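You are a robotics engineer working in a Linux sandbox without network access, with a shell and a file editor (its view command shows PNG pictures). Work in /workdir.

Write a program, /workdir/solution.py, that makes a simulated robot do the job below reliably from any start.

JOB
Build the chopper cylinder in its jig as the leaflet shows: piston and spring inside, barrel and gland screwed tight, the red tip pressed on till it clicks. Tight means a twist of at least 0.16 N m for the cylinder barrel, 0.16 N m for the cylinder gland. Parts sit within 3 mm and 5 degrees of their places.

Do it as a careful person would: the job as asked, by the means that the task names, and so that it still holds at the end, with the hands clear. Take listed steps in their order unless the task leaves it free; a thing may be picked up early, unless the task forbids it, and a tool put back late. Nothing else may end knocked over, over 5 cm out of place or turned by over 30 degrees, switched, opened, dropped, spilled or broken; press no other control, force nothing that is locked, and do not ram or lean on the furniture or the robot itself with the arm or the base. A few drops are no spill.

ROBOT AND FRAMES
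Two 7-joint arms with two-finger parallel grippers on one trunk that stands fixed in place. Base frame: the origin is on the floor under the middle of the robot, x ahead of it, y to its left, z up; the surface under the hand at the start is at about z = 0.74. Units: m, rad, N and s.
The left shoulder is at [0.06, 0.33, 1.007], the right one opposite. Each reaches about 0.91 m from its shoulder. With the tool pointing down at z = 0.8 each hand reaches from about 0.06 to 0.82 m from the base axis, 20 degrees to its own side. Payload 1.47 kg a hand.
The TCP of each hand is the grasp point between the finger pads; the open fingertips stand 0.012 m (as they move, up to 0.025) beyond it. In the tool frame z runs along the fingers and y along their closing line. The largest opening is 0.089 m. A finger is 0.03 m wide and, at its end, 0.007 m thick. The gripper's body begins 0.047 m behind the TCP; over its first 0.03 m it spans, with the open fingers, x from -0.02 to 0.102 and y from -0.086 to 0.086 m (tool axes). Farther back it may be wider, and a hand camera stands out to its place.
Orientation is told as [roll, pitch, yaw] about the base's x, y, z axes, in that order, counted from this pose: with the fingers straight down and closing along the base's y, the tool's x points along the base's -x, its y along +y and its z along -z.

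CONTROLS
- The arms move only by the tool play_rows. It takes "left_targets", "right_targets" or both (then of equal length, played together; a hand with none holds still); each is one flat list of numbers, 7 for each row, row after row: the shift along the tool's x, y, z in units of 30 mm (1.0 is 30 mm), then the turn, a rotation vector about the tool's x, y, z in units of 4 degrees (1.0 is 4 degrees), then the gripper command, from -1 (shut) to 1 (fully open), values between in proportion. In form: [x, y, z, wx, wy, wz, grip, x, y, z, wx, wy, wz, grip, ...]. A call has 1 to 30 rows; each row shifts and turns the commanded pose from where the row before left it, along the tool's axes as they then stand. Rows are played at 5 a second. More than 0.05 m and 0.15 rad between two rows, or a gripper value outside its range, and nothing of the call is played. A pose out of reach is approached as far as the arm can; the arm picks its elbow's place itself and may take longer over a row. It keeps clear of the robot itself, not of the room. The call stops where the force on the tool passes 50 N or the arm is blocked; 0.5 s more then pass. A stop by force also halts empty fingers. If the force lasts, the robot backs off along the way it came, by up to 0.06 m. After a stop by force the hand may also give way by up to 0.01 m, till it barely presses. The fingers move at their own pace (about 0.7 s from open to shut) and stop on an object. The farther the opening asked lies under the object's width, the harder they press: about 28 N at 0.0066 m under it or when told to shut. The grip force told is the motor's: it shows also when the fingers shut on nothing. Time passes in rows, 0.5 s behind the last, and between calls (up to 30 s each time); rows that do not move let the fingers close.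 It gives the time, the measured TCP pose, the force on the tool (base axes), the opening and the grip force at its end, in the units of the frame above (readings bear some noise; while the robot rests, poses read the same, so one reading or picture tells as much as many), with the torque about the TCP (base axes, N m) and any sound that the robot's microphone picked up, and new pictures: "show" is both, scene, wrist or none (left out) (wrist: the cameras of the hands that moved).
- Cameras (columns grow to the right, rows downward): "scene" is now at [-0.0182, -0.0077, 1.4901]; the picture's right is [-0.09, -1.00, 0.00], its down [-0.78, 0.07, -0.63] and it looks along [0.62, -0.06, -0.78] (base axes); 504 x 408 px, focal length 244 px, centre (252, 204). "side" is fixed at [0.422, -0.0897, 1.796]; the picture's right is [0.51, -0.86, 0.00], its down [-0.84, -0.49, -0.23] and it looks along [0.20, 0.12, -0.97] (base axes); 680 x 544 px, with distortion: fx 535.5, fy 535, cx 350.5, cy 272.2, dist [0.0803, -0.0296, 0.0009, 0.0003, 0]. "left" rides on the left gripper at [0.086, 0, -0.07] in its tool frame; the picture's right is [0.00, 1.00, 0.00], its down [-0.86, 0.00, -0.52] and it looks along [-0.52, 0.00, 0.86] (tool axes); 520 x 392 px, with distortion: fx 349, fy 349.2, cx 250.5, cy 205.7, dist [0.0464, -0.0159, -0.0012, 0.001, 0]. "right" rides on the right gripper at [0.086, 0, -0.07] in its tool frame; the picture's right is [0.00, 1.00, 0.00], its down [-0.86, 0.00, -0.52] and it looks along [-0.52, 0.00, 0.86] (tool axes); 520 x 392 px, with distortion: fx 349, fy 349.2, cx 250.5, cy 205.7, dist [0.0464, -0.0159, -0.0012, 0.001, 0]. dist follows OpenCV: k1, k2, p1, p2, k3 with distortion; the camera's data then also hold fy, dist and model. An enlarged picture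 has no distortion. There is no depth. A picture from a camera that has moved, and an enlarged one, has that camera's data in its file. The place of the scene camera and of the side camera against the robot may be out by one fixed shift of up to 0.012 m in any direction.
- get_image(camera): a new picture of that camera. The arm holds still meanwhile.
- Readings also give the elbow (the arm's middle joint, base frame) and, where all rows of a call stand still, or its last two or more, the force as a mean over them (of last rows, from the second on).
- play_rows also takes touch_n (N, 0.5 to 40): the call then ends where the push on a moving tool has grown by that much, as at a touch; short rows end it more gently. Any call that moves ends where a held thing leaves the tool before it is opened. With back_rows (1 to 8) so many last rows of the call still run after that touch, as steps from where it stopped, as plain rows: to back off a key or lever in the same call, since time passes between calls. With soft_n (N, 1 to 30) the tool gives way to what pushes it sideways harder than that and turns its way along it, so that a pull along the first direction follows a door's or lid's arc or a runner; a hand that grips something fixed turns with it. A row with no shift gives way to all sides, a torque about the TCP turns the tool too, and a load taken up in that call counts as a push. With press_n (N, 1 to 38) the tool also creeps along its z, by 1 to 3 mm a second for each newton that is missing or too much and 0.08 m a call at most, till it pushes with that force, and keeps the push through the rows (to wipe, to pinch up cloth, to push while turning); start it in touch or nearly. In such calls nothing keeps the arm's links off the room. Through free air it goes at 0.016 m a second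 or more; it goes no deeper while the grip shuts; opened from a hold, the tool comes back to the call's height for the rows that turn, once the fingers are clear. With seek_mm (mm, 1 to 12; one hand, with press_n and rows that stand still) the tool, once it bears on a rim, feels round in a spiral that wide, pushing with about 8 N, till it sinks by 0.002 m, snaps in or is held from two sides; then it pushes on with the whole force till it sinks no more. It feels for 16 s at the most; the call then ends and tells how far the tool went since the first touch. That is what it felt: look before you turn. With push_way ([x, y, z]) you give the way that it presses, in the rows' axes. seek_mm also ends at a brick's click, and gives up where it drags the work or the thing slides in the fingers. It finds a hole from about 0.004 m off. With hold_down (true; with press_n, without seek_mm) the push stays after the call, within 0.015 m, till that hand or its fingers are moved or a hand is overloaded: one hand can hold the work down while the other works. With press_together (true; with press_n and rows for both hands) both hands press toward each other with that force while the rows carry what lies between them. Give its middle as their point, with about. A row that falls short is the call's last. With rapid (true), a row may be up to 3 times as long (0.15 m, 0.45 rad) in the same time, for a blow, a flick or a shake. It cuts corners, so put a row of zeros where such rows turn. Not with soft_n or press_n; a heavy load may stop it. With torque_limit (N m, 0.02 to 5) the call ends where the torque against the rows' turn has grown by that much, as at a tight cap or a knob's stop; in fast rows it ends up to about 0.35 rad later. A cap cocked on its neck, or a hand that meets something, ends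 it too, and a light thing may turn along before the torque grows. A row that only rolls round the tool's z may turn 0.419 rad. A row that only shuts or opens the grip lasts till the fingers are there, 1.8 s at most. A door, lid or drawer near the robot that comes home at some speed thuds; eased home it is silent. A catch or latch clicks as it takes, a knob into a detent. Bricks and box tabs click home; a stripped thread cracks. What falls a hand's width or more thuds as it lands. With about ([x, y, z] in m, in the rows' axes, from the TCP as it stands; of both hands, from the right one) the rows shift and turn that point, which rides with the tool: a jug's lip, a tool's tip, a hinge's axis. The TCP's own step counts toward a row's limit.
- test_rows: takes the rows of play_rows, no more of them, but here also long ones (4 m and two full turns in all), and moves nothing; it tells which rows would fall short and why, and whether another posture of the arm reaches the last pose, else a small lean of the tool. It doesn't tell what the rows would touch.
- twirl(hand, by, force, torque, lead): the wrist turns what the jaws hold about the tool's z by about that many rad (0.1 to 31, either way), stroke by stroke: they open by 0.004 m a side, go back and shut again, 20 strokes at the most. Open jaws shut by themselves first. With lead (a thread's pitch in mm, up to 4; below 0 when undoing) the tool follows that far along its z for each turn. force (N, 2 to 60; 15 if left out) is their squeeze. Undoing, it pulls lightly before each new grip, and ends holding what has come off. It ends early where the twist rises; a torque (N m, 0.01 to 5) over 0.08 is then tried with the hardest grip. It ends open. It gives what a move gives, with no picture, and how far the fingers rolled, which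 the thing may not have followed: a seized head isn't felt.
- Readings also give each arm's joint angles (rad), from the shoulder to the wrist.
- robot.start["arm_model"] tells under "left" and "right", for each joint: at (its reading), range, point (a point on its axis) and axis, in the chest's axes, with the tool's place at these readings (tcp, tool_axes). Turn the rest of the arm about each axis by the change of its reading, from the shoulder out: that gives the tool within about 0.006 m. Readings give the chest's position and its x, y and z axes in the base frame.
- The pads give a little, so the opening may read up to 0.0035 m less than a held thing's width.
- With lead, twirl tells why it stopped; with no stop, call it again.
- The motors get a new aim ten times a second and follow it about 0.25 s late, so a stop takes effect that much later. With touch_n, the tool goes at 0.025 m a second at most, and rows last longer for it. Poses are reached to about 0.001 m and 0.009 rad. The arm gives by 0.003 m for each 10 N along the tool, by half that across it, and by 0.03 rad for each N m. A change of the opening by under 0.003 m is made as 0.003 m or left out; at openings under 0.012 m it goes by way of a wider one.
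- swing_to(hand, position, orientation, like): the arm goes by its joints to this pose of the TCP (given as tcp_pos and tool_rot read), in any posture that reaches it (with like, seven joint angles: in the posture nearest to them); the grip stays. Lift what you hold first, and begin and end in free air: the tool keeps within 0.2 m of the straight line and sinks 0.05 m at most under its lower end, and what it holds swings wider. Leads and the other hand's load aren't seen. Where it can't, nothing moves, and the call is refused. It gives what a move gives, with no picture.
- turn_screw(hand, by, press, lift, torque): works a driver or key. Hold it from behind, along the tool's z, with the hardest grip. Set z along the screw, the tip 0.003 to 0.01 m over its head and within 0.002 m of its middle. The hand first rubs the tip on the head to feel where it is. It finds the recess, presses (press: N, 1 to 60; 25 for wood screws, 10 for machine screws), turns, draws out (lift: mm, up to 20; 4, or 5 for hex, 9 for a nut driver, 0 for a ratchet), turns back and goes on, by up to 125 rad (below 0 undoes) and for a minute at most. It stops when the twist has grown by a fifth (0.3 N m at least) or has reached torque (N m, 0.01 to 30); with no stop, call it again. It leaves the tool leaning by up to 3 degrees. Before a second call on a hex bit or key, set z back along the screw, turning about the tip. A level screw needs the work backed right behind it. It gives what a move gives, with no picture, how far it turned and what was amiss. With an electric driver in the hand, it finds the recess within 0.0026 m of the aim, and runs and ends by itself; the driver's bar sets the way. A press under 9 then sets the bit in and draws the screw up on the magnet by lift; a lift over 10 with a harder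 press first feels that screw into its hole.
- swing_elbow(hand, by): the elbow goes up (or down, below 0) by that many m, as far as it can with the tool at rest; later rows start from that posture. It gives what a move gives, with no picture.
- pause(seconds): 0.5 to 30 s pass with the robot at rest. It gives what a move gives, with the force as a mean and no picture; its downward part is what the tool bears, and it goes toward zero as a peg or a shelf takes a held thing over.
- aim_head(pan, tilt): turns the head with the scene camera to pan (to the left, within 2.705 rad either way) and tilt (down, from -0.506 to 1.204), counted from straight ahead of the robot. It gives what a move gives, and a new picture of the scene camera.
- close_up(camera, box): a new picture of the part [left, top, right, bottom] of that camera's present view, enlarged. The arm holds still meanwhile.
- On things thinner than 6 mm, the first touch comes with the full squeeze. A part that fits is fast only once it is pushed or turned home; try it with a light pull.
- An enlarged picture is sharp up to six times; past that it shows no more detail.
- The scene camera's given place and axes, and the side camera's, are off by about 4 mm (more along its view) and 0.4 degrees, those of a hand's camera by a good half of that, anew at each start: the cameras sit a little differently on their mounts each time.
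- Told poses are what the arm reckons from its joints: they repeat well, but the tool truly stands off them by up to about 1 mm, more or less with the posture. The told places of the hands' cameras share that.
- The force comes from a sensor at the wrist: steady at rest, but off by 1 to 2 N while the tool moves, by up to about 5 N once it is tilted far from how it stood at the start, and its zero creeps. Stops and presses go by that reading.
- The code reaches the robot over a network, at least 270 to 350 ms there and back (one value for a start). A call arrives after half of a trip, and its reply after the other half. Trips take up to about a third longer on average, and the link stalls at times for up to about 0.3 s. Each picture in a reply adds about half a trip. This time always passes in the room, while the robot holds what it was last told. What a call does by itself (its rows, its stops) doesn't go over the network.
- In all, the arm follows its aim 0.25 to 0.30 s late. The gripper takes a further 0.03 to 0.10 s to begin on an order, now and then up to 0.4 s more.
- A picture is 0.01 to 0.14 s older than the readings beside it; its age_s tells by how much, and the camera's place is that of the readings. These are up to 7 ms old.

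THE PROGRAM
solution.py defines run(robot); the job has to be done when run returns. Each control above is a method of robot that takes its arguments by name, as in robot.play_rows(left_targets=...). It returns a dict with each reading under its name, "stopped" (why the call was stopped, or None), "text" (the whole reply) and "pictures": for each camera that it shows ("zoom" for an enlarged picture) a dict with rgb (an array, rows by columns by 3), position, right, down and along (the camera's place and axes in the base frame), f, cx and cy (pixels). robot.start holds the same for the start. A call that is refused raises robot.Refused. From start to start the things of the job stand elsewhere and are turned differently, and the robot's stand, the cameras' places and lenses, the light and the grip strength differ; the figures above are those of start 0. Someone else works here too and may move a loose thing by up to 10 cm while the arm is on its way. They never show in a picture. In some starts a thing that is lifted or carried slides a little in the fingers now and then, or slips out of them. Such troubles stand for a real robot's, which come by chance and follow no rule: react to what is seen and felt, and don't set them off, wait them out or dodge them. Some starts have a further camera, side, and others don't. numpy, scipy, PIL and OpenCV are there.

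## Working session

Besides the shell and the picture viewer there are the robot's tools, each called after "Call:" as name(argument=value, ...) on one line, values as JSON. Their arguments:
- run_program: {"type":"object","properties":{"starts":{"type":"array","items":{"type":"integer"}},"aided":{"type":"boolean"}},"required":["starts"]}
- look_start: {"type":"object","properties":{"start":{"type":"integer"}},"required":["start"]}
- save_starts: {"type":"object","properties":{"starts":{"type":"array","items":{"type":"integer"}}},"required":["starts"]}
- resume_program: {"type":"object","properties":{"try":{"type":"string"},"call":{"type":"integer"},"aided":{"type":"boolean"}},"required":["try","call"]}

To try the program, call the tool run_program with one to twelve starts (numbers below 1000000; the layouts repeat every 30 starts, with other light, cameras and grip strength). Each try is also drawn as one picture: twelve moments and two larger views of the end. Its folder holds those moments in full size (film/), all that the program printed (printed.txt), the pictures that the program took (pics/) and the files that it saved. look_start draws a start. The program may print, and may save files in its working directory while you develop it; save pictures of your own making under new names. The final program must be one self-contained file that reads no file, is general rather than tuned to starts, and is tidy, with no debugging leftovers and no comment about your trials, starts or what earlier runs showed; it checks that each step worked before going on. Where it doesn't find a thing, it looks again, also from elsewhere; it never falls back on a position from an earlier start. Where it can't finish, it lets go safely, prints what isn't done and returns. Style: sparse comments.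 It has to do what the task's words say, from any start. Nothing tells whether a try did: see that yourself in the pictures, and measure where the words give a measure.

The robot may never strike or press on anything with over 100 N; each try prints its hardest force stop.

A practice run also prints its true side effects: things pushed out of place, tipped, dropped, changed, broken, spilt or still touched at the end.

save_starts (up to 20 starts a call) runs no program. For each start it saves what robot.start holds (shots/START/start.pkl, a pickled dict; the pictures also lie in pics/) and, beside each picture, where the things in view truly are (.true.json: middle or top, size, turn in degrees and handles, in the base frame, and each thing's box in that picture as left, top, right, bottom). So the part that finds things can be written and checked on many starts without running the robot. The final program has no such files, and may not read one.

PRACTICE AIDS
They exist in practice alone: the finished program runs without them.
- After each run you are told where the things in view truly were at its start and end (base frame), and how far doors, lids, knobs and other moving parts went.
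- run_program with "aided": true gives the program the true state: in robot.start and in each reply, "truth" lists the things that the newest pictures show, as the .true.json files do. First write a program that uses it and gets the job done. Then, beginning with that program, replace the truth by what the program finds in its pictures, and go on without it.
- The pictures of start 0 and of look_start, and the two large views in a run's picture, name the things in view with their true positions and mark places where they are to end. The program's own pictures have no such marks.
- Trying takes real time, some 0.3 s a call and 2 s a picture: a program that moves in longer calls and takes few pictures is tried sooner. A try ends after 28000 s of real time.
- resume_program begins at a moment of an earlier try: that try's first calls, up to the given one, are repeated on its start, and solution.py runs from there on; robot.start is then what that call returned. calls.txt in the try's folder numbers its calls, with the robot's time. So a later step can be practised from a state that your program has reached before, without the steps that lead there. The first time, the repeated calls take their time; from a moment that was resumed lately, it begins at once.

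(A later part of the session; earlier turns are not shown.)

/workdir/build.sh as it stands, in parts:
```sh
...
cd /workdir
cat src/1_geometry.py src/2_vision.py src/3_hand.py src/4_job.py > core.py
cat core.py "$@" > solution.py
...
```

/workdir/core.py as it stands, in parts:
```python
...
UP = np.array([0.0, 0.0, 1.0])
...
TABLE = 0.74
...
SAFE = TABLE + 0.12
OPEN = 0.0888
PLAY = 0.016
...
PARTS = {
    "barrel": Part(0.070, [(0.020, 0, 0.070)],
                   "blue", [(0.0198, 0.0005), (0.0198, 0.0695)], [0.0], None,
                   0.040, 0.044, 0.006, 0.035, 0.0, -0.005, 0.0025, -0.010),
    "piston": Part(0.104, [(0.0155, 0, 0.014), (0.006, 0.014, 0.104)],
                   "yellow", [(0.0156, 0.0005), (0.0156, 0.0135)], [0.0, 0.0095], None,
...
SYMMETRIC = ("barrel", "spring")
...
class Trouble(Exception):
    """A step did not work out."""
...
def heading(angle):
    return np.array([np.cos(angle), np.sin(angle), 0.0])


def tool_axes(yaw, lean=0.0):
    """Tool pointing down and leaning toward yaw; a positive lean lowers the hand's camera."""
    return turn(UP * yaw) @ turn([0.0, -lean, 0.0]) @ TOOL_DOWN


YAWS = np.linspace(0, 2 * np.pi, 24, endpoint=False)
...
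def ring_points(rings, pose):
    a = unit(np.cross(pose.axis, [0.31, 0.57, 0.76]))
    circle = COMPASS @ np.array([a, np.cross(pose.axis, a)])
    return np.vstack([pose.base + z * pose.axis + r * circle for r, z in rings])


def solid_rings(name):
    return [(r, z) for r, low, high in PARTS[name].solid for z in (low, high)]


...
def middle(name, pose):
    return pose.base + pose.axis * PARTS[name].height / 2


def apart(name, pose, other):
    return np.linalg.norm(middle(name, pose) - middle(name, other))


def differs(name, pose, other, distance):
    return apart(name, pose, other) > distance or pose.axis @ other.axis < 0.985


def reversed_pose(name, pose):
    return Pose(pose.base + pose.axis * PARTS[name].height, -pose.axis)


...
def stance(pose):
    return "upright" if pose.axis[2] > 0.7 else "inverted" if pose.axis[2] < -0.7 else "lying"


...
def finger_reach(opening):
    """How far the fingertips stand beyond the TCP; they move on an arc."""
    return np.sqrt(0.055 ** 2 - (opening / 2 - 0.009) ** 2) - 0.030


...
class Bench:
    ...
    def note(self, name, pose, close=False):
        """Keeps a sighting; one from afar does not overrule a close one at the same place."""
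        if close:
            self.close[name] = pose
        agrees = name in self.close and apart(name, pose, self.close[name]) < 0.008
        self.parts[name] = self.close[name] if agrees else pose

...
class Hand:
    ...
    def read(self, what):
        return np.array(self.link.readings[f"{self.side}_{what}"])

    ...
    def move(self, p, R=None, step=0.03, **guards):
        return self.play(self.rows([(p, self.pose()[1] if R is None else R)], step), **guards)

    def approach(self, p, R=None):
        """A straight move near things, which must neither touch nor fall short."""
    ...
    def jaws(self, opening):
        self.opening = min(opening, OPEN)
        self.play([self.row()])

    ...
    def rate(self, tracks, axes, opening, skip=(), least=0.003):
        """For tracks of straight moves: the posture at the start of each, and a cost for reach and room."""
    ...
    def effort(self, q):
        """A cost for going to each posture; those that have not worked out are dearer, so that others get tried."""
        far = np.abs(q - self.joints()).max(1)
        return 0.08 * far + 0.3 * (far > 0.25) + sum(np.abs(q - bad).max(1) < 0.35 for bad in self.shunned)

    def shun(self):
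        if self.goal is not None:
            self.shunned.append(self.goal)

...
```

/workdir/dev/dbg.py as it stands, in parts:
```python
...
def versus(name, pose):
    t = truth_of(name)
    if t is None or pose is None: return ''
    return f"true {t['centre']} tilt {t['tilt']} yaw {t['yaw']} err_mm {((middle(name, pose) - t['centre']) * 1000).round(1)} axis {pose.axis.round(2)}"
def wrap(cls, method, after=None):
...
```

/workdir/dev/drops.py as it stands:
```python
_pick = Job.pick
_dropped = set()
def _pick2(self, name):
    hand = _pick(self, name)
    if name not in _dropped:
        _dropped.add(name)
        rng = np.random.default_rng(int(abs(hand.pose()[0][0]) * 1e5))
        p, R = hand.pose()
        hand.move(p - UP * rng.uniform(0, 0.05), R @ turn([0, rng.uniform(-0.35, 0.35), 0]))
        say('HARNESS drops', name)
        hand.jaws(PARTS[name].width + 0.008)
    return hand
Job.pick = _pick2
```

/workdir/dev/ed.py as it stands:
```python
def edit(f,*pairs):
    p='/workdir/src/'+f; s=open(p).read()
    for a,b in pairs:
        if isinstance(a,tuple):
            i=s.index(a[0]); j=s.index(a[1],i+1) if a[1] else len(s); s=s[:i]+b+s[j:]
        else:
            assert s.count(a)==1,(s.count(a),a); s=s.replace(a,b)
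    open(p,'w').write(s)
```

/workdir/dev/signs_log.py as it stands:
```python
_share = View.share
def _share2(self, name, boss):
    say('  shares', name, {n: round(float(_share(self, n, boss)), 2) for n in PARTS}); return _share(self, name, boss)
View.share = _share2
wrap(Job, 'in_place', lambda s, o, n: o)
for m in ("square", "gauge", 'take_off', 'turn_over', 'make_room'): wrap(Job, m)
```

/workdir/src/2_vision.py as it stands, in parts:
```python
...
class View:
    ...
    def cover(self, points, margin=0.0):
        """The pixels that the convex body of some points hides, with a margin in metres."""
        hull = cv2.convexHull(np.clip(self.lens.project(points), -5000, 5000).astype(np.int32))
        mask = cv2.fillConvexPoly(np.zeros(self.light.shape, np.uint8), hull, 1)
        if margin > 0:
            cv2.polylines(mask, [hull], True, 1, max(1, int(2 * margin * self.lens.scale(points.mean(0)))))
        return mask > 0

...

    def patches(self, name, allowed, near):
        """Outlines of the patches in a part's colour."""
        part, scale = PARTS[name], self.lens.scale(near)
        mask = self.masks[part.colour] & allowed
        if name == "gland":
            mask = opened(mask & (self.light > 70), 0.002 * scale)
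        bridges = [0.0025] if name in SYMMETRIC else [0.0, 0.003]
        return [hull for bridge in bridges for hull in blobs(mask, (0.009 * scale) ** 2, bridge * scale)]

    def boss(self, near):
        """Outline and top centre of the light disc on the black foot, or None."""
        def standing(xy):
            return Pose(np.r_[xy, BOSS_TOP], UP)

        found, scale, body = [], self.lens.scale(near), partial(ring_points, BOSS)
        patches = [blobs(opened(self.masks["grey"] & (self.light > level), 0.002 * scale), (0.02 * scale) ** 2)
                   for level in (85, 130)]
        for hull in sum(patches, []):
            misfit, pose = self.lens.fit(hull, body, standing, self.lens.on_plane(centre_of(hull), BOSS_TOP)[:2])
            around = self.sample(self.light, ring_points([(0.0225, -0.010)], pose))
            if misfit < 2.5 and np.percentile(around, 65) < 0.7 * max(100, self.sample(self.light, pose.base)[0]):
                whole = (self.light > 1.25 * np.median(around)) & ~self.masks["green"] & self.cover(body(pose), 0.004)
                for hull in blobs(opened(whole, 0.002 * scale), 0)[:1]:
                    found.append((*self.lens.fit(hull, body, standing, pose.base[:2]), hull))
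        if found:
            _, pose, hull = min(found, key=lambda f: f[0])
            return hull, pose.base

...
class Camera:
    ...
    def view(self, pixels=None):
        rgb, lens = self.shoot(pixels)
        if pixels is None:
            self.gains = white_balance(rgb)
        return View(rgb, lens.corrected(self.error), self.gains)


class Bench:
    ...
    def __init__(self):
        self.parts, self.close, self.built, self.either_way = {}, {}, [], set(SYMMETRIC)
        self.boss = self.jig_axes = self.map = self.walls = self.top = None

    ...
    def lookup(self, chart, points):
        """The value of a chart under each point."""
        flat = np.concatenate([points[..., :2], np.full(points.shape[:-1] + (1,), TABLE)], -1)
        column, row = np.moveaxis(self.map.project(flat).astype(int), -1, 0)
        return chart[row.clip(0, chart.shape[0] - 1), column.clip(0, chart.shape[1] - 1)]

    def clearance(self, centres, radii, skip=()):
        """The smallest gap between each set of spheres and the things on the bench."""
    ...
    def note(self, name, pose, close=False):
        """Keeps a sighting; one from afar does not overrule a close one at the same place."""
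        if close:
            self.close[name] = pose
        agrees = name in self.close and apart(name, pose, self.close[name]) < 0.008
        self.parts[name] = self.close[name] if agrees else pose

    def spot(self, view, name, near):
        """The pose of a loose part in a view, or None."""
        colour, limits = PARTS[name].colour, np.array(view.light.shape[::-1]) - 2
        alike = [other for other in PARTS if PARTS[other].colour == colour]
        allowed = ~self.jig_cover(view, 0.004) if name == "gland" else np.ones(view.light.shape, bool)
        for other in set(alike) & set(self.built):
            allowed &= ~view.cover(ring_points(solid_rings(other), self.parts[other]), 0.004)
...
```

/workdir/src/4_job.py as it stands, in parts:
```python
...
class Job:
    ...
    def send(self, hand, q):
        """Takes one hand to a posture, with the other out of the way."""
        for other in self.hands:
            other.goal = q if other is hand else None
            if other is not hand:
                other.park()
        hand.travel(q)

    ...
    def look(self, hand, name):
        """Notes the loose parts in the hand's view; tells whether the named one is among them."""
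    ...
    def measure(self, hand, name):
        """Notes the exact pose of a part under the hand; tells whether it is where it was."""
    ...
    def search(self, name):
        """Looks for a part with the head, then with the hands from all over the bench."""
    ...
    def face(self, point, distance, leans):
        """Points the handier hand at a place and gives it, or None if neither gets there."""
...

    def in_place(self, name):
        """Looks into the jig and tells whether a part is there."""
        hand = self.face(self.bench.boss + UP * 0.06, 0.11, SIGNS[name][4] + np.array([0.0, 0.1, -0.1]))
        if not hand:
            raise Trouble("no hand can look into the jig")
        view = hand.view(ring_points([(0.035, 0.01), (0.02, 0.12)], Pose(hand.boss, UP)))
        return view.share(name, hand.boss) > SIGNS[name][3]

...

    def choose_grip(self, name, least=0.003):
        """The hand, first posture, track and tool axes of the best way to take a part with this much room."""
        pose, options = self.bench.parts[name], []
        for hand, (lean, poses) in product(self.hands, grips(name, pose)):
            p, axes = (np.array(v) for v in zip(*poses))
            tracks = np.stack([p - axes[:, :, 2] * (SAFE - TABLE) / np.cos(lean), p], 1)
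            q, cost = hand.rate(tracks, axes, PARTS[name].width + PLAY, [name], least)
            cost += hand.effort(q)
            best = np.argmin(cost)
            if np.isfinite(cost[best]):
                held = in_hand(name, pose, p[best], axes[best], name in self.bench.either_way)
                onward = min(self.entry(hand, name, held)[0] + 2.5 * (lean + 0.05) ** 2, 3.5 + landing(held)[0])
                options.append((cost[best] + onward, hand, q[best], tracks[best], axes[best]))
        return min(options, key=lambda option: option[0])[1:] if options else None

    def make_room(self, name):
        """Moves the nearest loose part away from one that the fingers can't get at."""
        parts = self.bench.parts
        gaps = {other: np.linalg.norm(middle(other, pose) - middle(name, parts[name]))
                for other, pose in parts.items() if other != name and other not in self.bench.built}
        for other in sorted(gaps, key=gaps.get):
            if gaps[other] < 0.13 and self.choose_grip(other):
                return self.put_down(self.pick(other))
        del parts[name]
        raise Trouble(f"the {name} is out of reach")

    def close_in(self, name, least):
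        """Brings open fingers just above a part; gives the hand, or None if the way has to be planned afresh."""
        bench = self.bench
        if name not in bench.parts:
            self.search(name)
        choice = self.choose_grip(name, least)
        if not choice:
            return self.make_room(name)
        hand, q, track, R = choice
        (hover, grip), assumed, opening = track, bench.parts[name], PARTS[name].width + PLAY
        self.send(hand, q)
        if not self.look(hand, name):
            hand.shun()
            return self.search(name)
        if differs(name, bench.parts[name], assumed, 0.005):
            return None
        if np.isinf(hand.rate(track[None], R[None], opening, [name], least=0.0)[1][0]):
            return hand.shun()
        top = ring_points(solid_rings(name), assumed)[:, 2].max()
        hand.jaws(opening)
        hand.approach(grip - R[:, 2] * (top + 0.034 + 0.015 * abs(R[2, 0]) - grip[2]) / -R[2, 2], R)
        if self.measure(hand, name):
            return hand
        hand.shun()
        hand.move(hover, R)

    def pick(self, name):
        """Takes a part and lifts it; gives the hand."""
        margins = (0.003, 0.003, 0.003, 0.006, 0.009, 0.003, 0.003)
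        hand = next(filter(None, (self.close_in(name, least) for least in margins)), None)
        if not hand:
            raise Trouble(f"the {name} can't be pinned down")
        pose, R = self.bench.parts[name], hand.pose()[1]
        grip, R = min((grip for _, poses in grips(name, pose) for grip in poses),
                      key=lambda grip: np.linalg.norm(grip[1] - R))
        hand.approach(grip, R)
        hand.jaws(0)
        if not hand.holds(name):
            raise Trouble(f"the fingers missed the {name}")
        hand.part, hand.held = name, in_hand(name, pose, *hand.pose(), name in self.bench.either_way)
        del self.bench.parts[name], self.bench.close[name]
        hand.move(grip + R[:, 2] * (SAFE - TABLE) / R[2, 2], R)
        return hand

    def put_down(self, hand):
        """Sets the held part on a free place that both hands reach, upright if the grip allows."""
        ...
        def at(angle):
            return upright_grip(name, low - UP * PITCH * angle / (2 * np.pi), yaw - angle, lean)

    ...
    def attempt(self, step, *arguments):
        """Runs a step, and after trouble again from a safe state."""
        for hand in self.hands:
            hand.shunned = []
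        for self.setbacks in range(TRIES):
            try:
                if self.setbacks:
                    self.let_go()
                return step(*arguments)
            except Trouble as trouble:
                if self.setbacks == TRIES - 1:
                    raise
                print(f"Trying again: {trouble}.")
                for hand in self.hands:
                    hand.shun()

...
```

View /workdir/m.png

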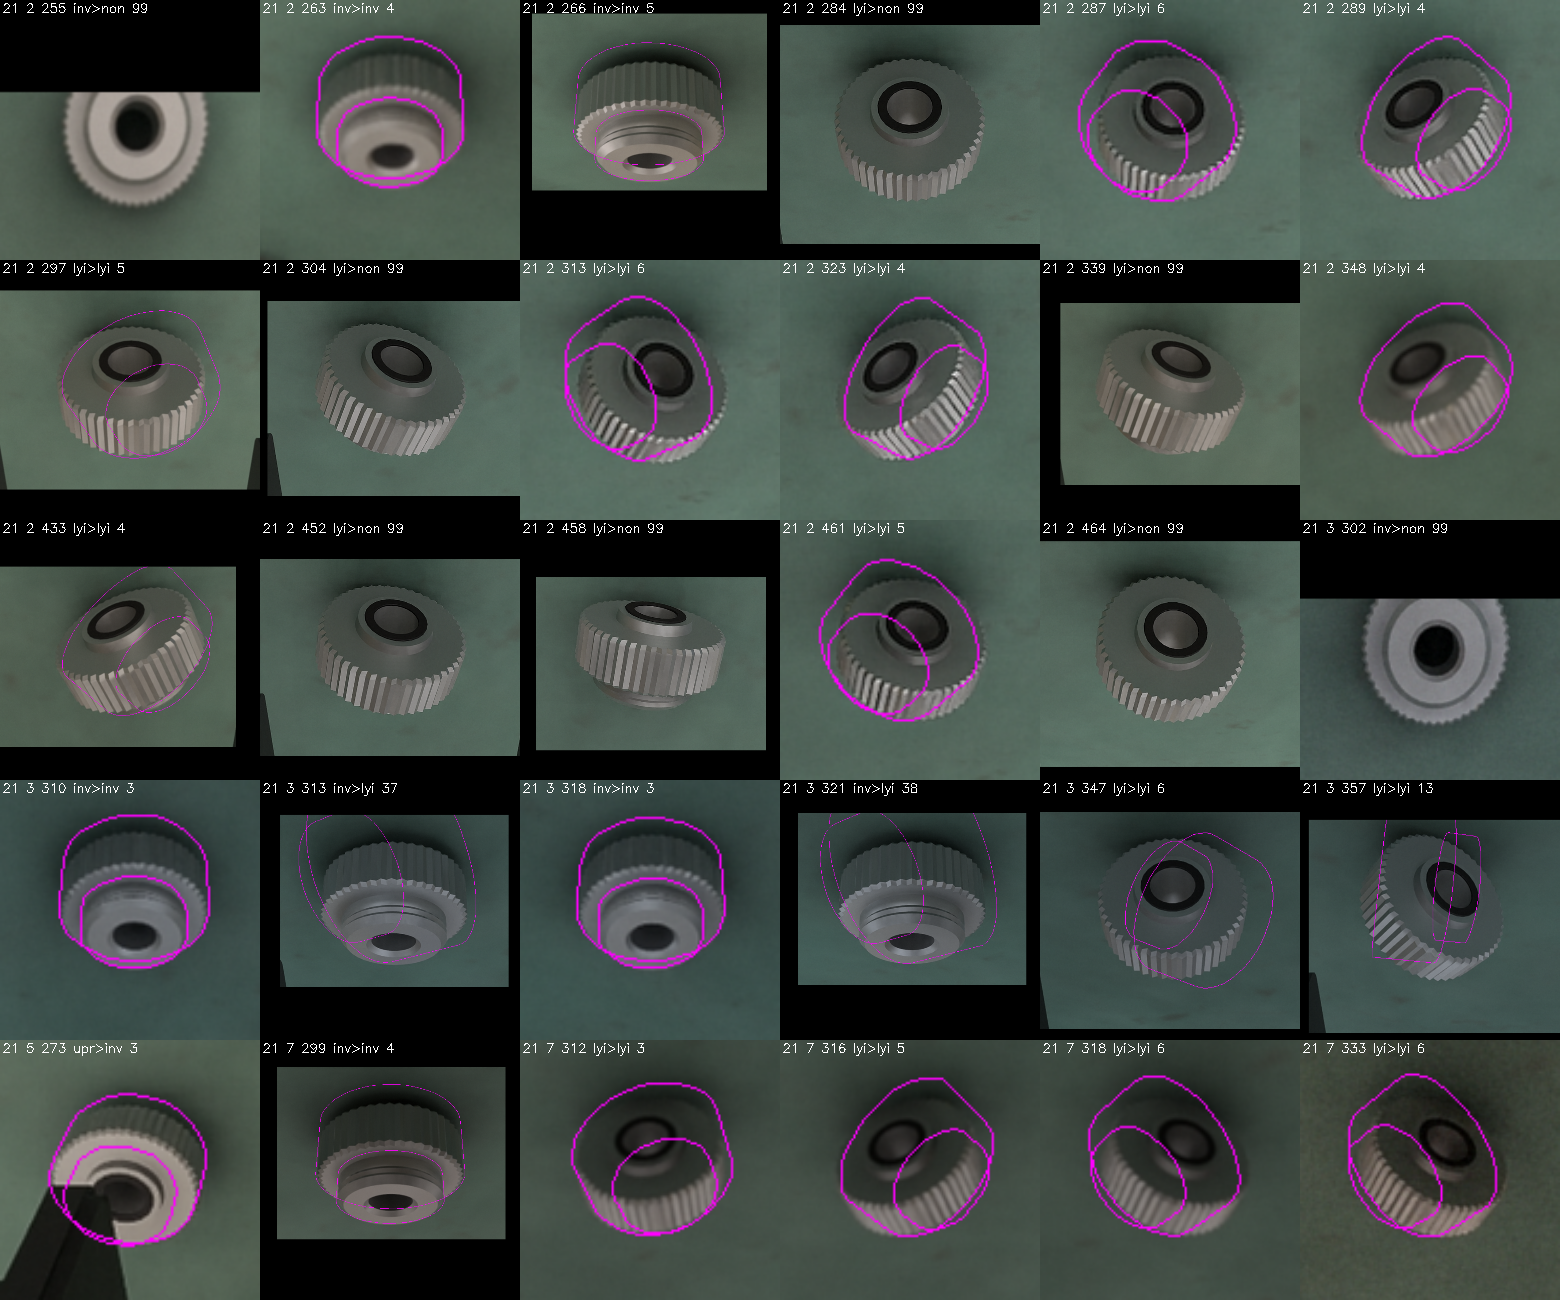

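View /workdir/m_tip.png

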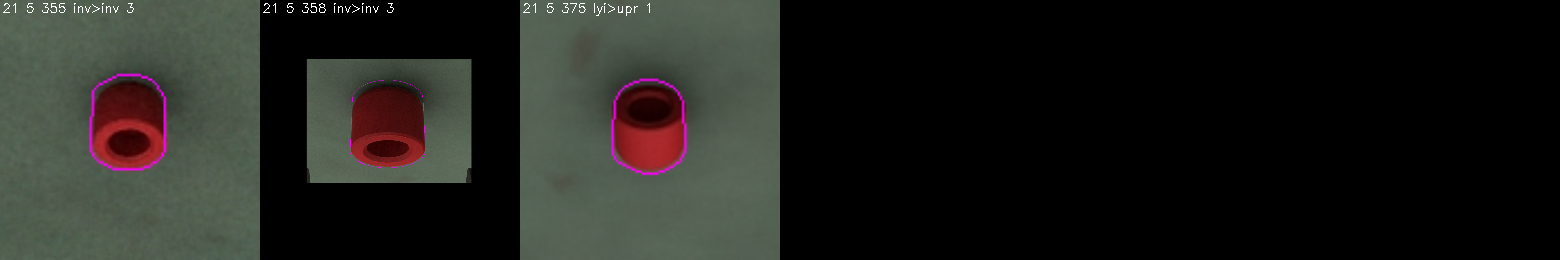

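```bash
cd /workdir && for r in 015_start21 015_start5 015_start8 018_start22 020_start8 021_start1 021_start5; do echo "== $r"; grep -n -B7 -A16 "^! [a-z_]*: the [a-z]* slipped" runs/$r/log.txt | grep "slipped\|< look\|< measure\|inhand [a-z]* [a-z]* true\|play_" | cut -c1-235 | head -24; done
```

```text
== 015_start21
63-      [43] 80.0 play_ r n=5  p=[0.5168, 0.1601, 0.8891] F=[0.2, 0.2, -0.4] Tz=-0.02 w=0.0396 
65-  inhand lifted barrel true [0.523, 0.161, 0.88] tilt 90 yaw -91.0 err_mm [-2.  -0.6 -0.7] axis [-1.   -0.06 -0.  ]
70:! put_down: the barrel slipped out of the fingers
72-      [46] 83.9 play_ l n=1  p=[0.2488, 0.5479, 0.9978] F=[0.2, 0.0, 0.1] Tz=0.0 w=0.0889 
73-      [47] 85.1 play_ r n=1  p=[0.459, 0.0292, 0.8535] F=[0.1, 0.1, 0.2] Tz=0.0 w=0.014 
74-      [48] 89.5 play_ r n=3 {'touch_n': 8} p=[0.4969, 0.0133, 0.9293] F=[-0.2, 0.2, 0.0] Tz=0.0 w=0.014 
81-< look right barrel (0.0s) False true [0.409, -0.146, 0.76] tilt 90 yaw 78.0 err_mm [ 49.7 175.4  15. ] axis [0. 0. 1.]
== 015_start5
168-< measure left piston (0.0s) True true [0.521, -0.061, 0.792] tilt 0 yaw 32.0 err_mm [ 1.1 -0.8  0. ] axis [0. 0. 1.]
169-      [117] 265.2 play_ l n=2 {'touch_n': 5} p=[0.5223, -0.0621, 0.8433] F=[0.2, -0.1, 0.4] Tz=-0.02 w=0.036 
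170-      [118] 266.7 play_ l n=1  p=[0.5222, -0.0621, 0.8431] F=[0.3, 0.0, 0.4] Tz=-0.02 w=0.0119 
172-  inhand gripped piston true [0.521, -0.061, 0.792] tilt 0 yaw 32.0 err_mm [ 1.  -0.8  0. ] axis [-0. -0.  1.]
173-      [120] 268.8 play_ l n=4  p=[0.5222, -0.0619, 0.9493] F=[0.4, -0.3, -0.1] Tz=-0.02 w=0.0 stopped in row 4 (left hand): the held thing left the tool; the commanded pose is now the measured one
174:! pick: the piston slipped out of the fingers
176-      [121] 270.1 play_ l n=1  p=[0.5222, -0.0623, 0.9489] F=[0.3, 0.0, 0.3] Tz=-0.02 w=0.0139 
177-      [122] 271.2 play_ r n=1  p=[0.2482, -0.549, 0.9979] F=[-0.3, -0.1, 0.1] Tz=-0.01 w=0.0887 
184-< look left piston (0.1s) True true [0.524, -0.066, 0.792] tilt 0 yaw 23.0 err_mm [ 1.6 -0.9  0. ] axis [0. 0. 1.]
187-      [125] 275.8 play_ l n=2  p=[0.5258, -0.0665, 0.9637] F=[0.2, -0.1, 0.4] Tz=-0.02 w=0.036 
188-      [126] 280.1 play_ l n=3 {'touch_n': 5} p=[0.5253, -0.0673, 0.8769] F=[0.3, -0.2, 0.6] Tz=-0.02 w=0.036 
== 015_start8
205-< measure right piston (0.0s) True true [0.756, -0.189, 0.792] tilt 0 yaw -66.0 err_mm [-0.6 -1.1  0. ] axis [0. 0. 1.]
206-      [135] 308.2 play_ r n=2 {'touch_n': 5} p=[0.7538, -0.1906, 0.8433] F=[0.1, -0.8, 0.4] Tz=0.01 w=0.0356 
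207-      [136] 309.8 play_ r n=1  p=[0.7539, -0.1907, 0.8435] F=[0.1, -0.7, 0.6] Tz=0.0 w=0.012 
209-  inhand gripped piston true [0.756, -0.19, 0.792] tilt 1 yaw -66.0 err_mm [-0.6  0.1  0. ] axis [ 0.   -0.01  1.  ]
210-      [138] 312.6 play_ r n=5  p=[0.7396, -0.1932, 0.9653] F=[0.1, -0.6, 0.4] Tz=0.01 w=0.0 heard: thud | stopped in row 5 (right hand): the held thing left the tool; the commanded pose is now the measured one
211:! pick: the piston slipped out of the fingers
213-      [139] 313.5 play_ l n=1  p=[0.2481, 0.5484, 0.9975] F=[0.2, -0.3, 0.2] Tz=0.01 w=0.0676 stopped in row 1 (right hand): the held thing left the tool; the commanded pose is now the measured one
214-      [140] 314.8 play_ r n=1  p=[0.7396, -0.1933, 0.9652] F=[0.0, -0.7, 0.4] Tz=0.01 w=0.014 
221-< look right piston (0.1s) True true [0.741, -0.192, 0.792] tilt 0 yaw -64.0 err_mm [ 1.  -0.9  0. ] axis [0. 0. 1.]
224-      [143] 318.9 play_ r n=2  p=[0.7259, -0.1973, 0.9645] F=[0.1, -0.5, 0.6] Tz=0.01 w=0.0359 
225-      [144] 323.3 play_ r n=3 {'touch_n': 5} p=[0.7362, -0.1944, 0.8802] F=[-0.5, -0.8, 0.2] Tz=0.02 w=0.0359 
== 018_start22
68-< measure left barrel (0.1s) True true [0.566, 0.239, 0.76] tilt 90 yaw -128.0 err_mm [-1.2 -0.8  0. ] axis [-0.63 -0.78 -0.  ]
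69-      [46] 82.8 play_ l n=2 {'touch_n': 5} p=[0.5631, 0.2352, 0.7694] F=[0.3, 0.1, -0.1] Tz=0.01 w=0.0561 
70-      [47] 84.7 play_ l n=1  p=[0.5628, 0.2354, 0.7693] F=[0.4, 0.2, -0.1] Tz=0.0 w=0.0396 
72-  inhand gripped barrel true [0.566, 0.239, 0.76] tilt 90 yaw -171.0 err_mm [-1.  -0.9  0. ] axis [-0.63 -0.78 -0.  ]
73-      [49] 87.2 play_ l n=5  p=[0.541, 0.2081, 0.8776] F=[0.2, 0.1, -0.3] Tz=0.0 w=0.0288 stopped in row 5 (left hand): the held thing left the tool; the commanded pose is now the measured one
74-      [50] 88.8 play_ l n=1  p=[0.5412, 0.208, 0.8776] F=[0.3, 0.1, 0.0] Tz=0.01 w=0.0561 
75:! pick: the barrel slipped out of the fingers
77-      [51] 90.1 play_ l n=1  p=[0.5411, 0.208, 0.8775] F=[0.3, 0.1, -0.1] Tz=0.01 w=0.064 
78-      [52] 93.5 play_ l n=3 {'touch_n': 8} p=[0.529, 0.193, 0.9369] F=[0.3, 0.0, -0.2] Tz=0.01 w=0.064 
90-< look left barrel (0.1s) True true [0.574, 0.255, 0.76] tilt 90 yaw -38.0 err_mm [1.6 1.  0. ] axis [-0.62 -0.79  0.  ]
226-< measure left spring (0.1s) True true [0.504, -0.091, 0.758] tilt 0 yaw -168.0 err_mm [-0.1  0.4  0. ] axis [0. 0. 1.]
227-      [152] 338.5 play_ l n=1 {'touch_n': 5} p=[0.5013, -0.0873, 0.7854] F=[0.2, 0.1, 0.1] Tz=-0.01 w=0.044 
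228-      [153] 339.8 play_ l n=1  p=[0.5005, -0.0874, 0.7856] F=[0.3, -0.1, -0.1] Tz=0.0 w=0.0279 
230-  inhand gripped spring true [0.503, -0.091, 0.758] tilt 1 yaw -168.0 err_mm [ 0.8  0.4 -0. ] axis [-0. -0.  1.]
231-      [155] 342.4 play_ l n=5  p=[0.4806, -0.067, 0.9053] F=[0.5, 0.2, -0.2] Tz=-0.02 w=0.0 stopped in row 5 (left hand): the held thing left the tool; the commanded pose is now the measured one
232-      [156] 343.9 play_ l n=1  p=[0.481, -0.0672, 0.9055] F=[0.5, 0.2, -0.2] Tz=-0.02 w=0.0436 
233:! pick: the spring slipped out of the fingers
235-      [157] 345.2 play_ l n=1  p=[0.481, -0.0672, 0.9055] F=[0.4, 0.3, -0.1] Tz=-0.02 w=0.0517 
236-      [158] 347.5 play_ l n=2 {'touch_n': 8} p=[0.4745, -0.0613, 0.9385] F=[0.2, 0.4, -0.5] Tz=-0.02 w=0.0517 
248-< look left spring (0.1s) True true [0.447, -0.079, 0.754] tilt 90 yaw 94.0 err_mm [-0.3  0.5  0. ] axis [-1.   -0.07  0.  ]
== 020_start8
238-< measure right piston (0.1s) True true [0.521, 0.122, 0.792] tilt 0 yaw -51.0 err_mm [-0.4 -0.7  0. ] axis [0. 0. 1.]
239-      [164] 374.2 play_ r n=2 {'touch_n': 5} p=[0.5169, 0.1173, 0.8465] F=[-0.6, -0.4, 0.3] Tz=-0.01 w=0.0281 
240-      [165] 375.6 play_ r n=1  p=[0.5176, 0.1175, 0.8465] F=[-0.7, -1.1, 1.1] Tz=0.0 w=0.012 
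242-  inhand gripped piston true [0.521, 0.122, 0.792] tilt 0 yaw -51.0 err_mm [-0.2 -1.  -0. ] axis [ 0. -0.  1.]
243-      [167] 378.1 play_ r n=5  p=[0.4834, 0.0852, 0.9651] F=[-0.2, -0.6, 0.2] Tz=-0.01 w=0.0 stopped in row 5 (right hand): the held thing left the tool; the commanded pose is now the measured one
244-      [168] 379.6 play_ r n=1  p=[0.4832, 0.0851, 0.9651] F=[-0.6, -0.7, 0.3] Tz=-0.01 w=0.0281 
245:! pick: the piston slipped out of the fingers
258-< look right piston (0.4s) True true [0.504, 0.106, 0.792] tilt 0 yaw -54.0 err_mm [ 0.5 -0.2  0. ] axis [0. 0. 1.]
== 021_start1
326-< measure right piston (0.1s) True true [0.454, 0.295, 0.751] tilt 96 yaw -48.0 err_mm [-1.4 -0.6  0.4] axis [-0.96 -0.27 -0.1 ]
327-      [181] 394.4 play_ r n=2 {'touch_n': 5} p=[0.4563, 0.2954, 0.7694] F=[0.0, 0.3, -0.2] Tz=-0.01 w=0.0276 
328-      [182] 395.9 play_ r n=1  p=[0.4564, 0.295, 0.7689] F=[-0.3, -0.4, -0.3] Tz=-0.01 w=0.0116 
329-      [183] 398.0 play_ r n=5  p=[0.4383, 0.291, 0.8892] F=[-0.3, 0.2, 0.1] Tz=-0.01 w=0.0 stopped in row 5 (right hand): the held thing left the tool; the commanded pose is now the measured one
330-      [184] 399.5 play_ r n=1  p=[0.4383, 0.2911, 0.8895] F=[-0.3, 0.2, -0.2] Tz=0.0 w=0.0279 
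331:! pick: the piston slipped out of the fingers
333-      [185] 400.7 play_ r n=1  p=[0.4383, 0.291, 0.8894] F=[-0.3, 0.1, -0.2] Tz=0.0 w=0.0359 
334-      [186] 403.7 play_ r n=2 {'touch_n': 8} p=[0.4304, 0.2886, 0.9387] F=[0.0, 0.3, -0.2] Tz=-0.01 w=0.0359 
347-< look left piston (0.2s) True true [0.434, 0.29, 0.751] tilt 96 yaw -44.0 err_mm [-0.7  0.2  0.4] axis [-0.96 -0.25 -0.1 ]
563-< measure left piston (0.1s) True true [0.478, -0.002, 0.751] tilt 96 yaw -46.0 err_mm [-5.  -0.9  0.4] axis [-0.96 -0.26 -0.1 ]
564-      [278] 606.9 play_ l n=2 {'touch_n': 5} p=[0.4688, -0.0048, 0.7708] F=[0.1, -0.5, 0.2] Tz=0.07 w=0.0279 
565-      [279] 608.4 play_ l n=1  p=[0.4686, -0.0049, 0.771] F=[0.1, -0.6, 0.4] Tz=0.09 w=0.0116 
566-      [280] 610.3 play_ l n=5  p=[0.4028, -0.0221, 0.8918] F=[-0.2, -0.7, 0.2] Tz=0.07 w=0.0 stopped in row 5 (left hand): the held thing left the tool; the commanded pose is now the measured one
567-      [281] 611.5 play_ l n=1  p=[0.4027, -0.0221, 0.8915] F=[-0.1, -0.2, 0.0] Tz=0.04 w=0.0279 
568:! pick: the piston slipped out of the fingers
570-      [282] 613.2 play_ l n=1  p=[0.4027, -0.0221, 0.8915] F=[-0.1, -0.2, 0.0] Tz=0.04 w=0.0359 
571-      [283] 616.0 play_ l n=2 {'touch_n': 8} p=[0.3787, -0.0292, 0.9338] F=[0.0, -0.1, 0.2] Tz=0.03 w=0.0359 
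== 021_start5
103-< measure left barrel (0.1s) True true [0.681, 0.33, 0.76] tilt 90 yaw -156.0 err_mm [ 0.9 -0.4  0. ] axis [-0.41  0.91 -0.  ]
104-      [64] 115.6 play_ l n=2 {'touch_n': 5} p=[0.683, 0.3273, 0.77] F=[0.1, 0.1, 0.4] Tz=0.0 w=0.056 
105-      [65] 117.1 play_ l n=1  p=[0.6835, 0.3266, 0.7707] F=[0.4, 0.4, 2.2] Tz=0.01 w=0.0397 
106-      [66] 118.9 play_ l n=5  p=[0.6957, 0.2971, 0.8668] F=[-0.2, -0.1, -0.1] Tz=-0.01 w=0.0 stopped in row 5 (left hand): the held thing left the tool; the commanded pose is now the measured one
107-      [67] 120.5 play_ l n=1  p=[0.6959, 0.2975, 0.8672] F=[0.0, 0.3, 0.2] Tz=0.0 w=0.056 
108:! pick: the barrel slipped out of the fingers
110-      [68] 121.8 play_ l n=1  p=[0.6959, 0.2975, 0.8672] F=[0.0, 0.3, 0.2] Tz=0.0 w=0.0641 
111-      [69] 125.6 play_ l n=3 {'touch_n': 8} p=[0.7045, 0.2766, 0.9357] F=[0.2, 0.0, 0.2] Tz=-0.01 w=0.0641 
123-< look left barrel (0.1s) True true [0.692, 0.324, 0.76] tilt 90 yaw -157.0 err_mm [ 0.8 -1.2  0. ] axis [-0.38  0.93  0.  ]
```

```bash
cd /workdir && python3 - <<'EOF'
exec(open('dev/ed.py').read())
edit('2_vision.py',
('''    def patches(self, name, allowed, near):''',
'''    def shows(self, name, pose):
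        """Tells whether there is some of a part's colour where it should be."""
        inside = self.cover(ring_points(PARTS[name].outline, pose))
        return self.masks[PARTS[name].colour][inside].sum() > 0.2 * max(inside.sum(), 50)

    def patches(self, name, allowed, near):'''),
('''        self.parts, self.close, self.built, self.either_way = {}, {}, [], set(SYMMETRIC)
''','''        self.parts, self.close, self.inspected = {}, {}, {}
        self.built, self.either_way = [], set(SYMMETRIC)
'''),
(('        if found:\n            pose = min(found, key=lambda f: f[0])[1]\n            turned',None),
'''        pose = min(found, key=lambda f: f[0])[1] if found else None
        known = self.inspected.get(name)
        if known and view.shows(name, known) and not (pose and stance(pose) == stance(known) == "upright"):
            return known
        turned = pose and name in SYMMETRIC and pose.axis @ self.parts.get(name, pose).axis < -0.1
        return reversed_pose(name, pose) if turned else pose


'''),
('''        self.parts[name] = self.close[name] if agrees else pose
''','''        self.parts[name] = self.close[name] if agrees else pose
        if name in self.inspected and differs(name, pose, self.inspected[name], 0.008):
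            del self.inspected[name]

    def forget(self, name):
        for sightings in (self.parts, self.close, self.inspected):
            sightings.pop(name, None)
'''),
('''        agrees = name in self.close and apart(name, pose, self.close[name]) < 0.008
''','''        agrees = name in self.close and not differs(name, pose, self.close[name], 0.008)
'''),
)
edit('4_job.py',
('''    def in_place(self, name):''',
'''    def inspect(self, name):
        """Looks at a part from straight above, where its outline leaves the least doubt how it lies."""
        bench = self.bench
        for _ in range(4):
            aim = np.r_[middle(name, bench.parts[name])[:2], TABLE + 0.015]
            hand = self.face(aim, 0.14, (-0.39, -0.3, -0.2))
            if not hand:
                return
            if not self.look(hand, name):
                hand.shun()
                self.search(name)
            elif np.linalg.norm((middle(name, bench.parts[name]) - aim)[:2]) < 0.03:
                self.measure(hand, name)
                bench.inspected[name] = bench.parts[name]
                return

    def in_place(self, name):'''),
('''    def choose_grip(self, name, least=0.003):''','''    def choose_grip(self, name, least=0.003, skip=None):'''),
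('PARTS[name].width + PLAY, [name], least)','PARTS[name].width + PLAY, [name, skip], least)'),
(('    def make_room(self, name):','    def close_in('),
'''    def make_room(self, name, least):
        """Clears the way to a part that the fingers can't get at."""
        bench = self.bench
        for other, pose in list(bench.parts.items()):
            near = np.linalg.norm(middle(other, pose) - middle(name, bench.parts[name])) < 0.13
            if near and other not in (name, *bench.built) and self.choose_grip(name, least, skip=other):
                if self.choose_grip(other):
                    return self.put_down(self.pick(other))
        self.shove(name)

    def shove(self, name):
        """Pushes a part with shut fingers to where it has more room."""
        bench, options = self.bench, []
        centre = middle(name, bench.parts[name]) * [1, 1, 0]
        body = ring_points(solid_rings(name), bench.parts[name]) + UP * 0.002
        ways = np.array([heading(yaw) for yaw in YAWS])
        behind = centre + ways * (((body - centre) @ ways.T).min(0)[:, None] - 0.016) + UP * (TABLE + 0.006)
        moved = body + 0.05 * ways[:, None]
        room = np.minimum(bench.clearance(moved, 0.0, [name]), bench.lookup(bench.top, moved).min(1) - 0.03)
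        for hand, side, lean in product(self.hands, (-1, 1), (0.0, -0.3, 0.3)):
            axes = np.array([tool_axes(yaw + side * np.pi / 2, lean) for yaw in YAWS])
            start = behind - finger_reach(0) * axes[:, :, 2] + UP * 0.012 * abs(lean)
            tracks = np.stack([start + UP * (SAFE - TABLE), start, start + 0.06 * ways], 1)
            q, cost = hand.rate(tracks, axes, 0.0, [name])
            cost += hand.effort(q) + 3 * abs(lean) + np.where(room > 0.01, -100 * np.minimum(room, 0.04), np.inf)
            best = np.argmin(cost)
            options.append((cost[best], hand, q[best], tracks[best], axes[best], ways[best]))
        cost, hand, q, (_, start, end), R, way = min(options, key=lambda option: option[0])
        if np.isinf(cost):
            bench.forget(name)
            raise Trouble(f"the {name} is out of reach")
        self.send(hand, q)
        hand.jaws(0)
        hand.approach(start, R)
        hand.move(end, R, step=0.003, touch_n=5)
        hand.move(hand.pose()[0] + UP * (SAFE - TABLE) - 0.01 * way)
        hand.jaws(OPEN)
        bench.forget(name)

'''),
('''        choice = self.choose_grip(name, least)
        if not choice:
            return self.make_room(name)
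''','''        doubtful = self.setbacks or stance(bench.parts[name]) != "upright"
        if doubtful and name not in (*SYMMETRIC, *bench.inspected):
            self.inspect(name)
        choice = self.choose_grip(name, least)
        if not choice:
            return self.make_room(name, least)
'''),
('''        del self.bench.parts[name], self.bench.close[name]
''','''        self.bench.forget(name)
'''),
('''                print(f"Trying again: {trouble}.")
''','''                print(f"Trying again: {trouble}.")
                self.bench.inspected.clear()
'''),
)
s=open('dev/signs_log.py').read()
s=s.replace("'make_room')","'make_room', 'shove')")+"wrap(Job, 'inspect', lambda s, o, n: f'{n in s.bench.inspected} {versus(n, s.bench.parts.get(n))}')\n"
open('dev/signs_log.py','w').write(s)
EOF
cat build.sh; tail -c 300 src/2_vision.py | cat -A | tail -4
```

```text
#!/bin/sh
cd /workdir
cat src/1_geometry.py src/2_vision.py src/3_hand.py src/4_job.py > core.py
cat core.py "$@" > solution.py
python3 -m py_compile solution.py && wc -l solution.py
        turned = pose and name in SYMMETRIC and pose.axis @ self.parts.get(name, pose).axis < -0.1$
        return reversed_pose(name, pose) if turned else pose$
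$
$
```

```bash
cd /workdir && python3 - <<'EOF'
exec(open('dev/ed.py').read())
edit('4_job.py',
(('    def shove(self, name):','    def close_in('),
'''    def shove(self, name):
        """Pushes a part with the edge of the shut fingers to where it has more room."""
        bench, pose, options = self.bench, self.bench.parts[name], []
        ways, body = np.array([heading(yaw) for yaw in YAWS]), ring_points(solid_rings(name), pose) + UP * 0.002
        centre = np.r_[middle(name, pose)[:2], TABLE + 0.008]
        behind = centre + ways * (((body - centre) @ ways.T).min(0)[:, None] - 0.026)
        moved = body + 0.05 * ways[:, None]
        room = np.minimum(bench.clearance(moved, 0.0, [name]), bench.lookup(bench.top, moved).min(1) - 0.03)
        for hand, side, lean in product(self.hands, (0, np.pi), (0.0, -0.3, 0.3)):
            axes = np.array([tool_axes(yaw + side, lean) for yaw in YAWS])
            start = behind - finger_reach(0) * axes[:, :, 2]
            tracks = np.stack([start + UP * (SAFE - TABLE), start, start + 0.06 * ways], 1)
            q, cost = hand.rate(tracks, axes, 0.0, [name])
            cost += hand.rate(tracks[:, :2], axes, 0.0)[1] + hand.effort(q) + 3 * abs(lean)
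            cost += np.where(room > 0.01, -100 * np.minimum(room, 0.04), np.inf)
            best = np.argmin(cost)
            options.append((cost[best], hand, q[best], tracks[best], axes[best], ways[best]))
        cost, hand, q, (_, start, end), R, way = min(options, key=lambda option: option[0])
        if np.isinf(cost):
            bench.forget(name)
            raise Trouble(f"the {name} is out of reach")
        self.send(hand, q)
        hand.jaws(0)
        hand.approach(start, R)
        hand.move(end, R, step=0.003, touch_n=5)
        bench.forget(name)
        bench.note(name, pose._replace(base=pose.base + 0.05 * way))
        hand.move(hand.pose()[0] + UP * (SAFE - TABLE) - 0.01 * way)
        hand.jaws(OPEN)

'''))
EOF
./build.sh dev/dbg.py dev/signs_log.py dev/drops.py
```

```text
1452 solution.py
```

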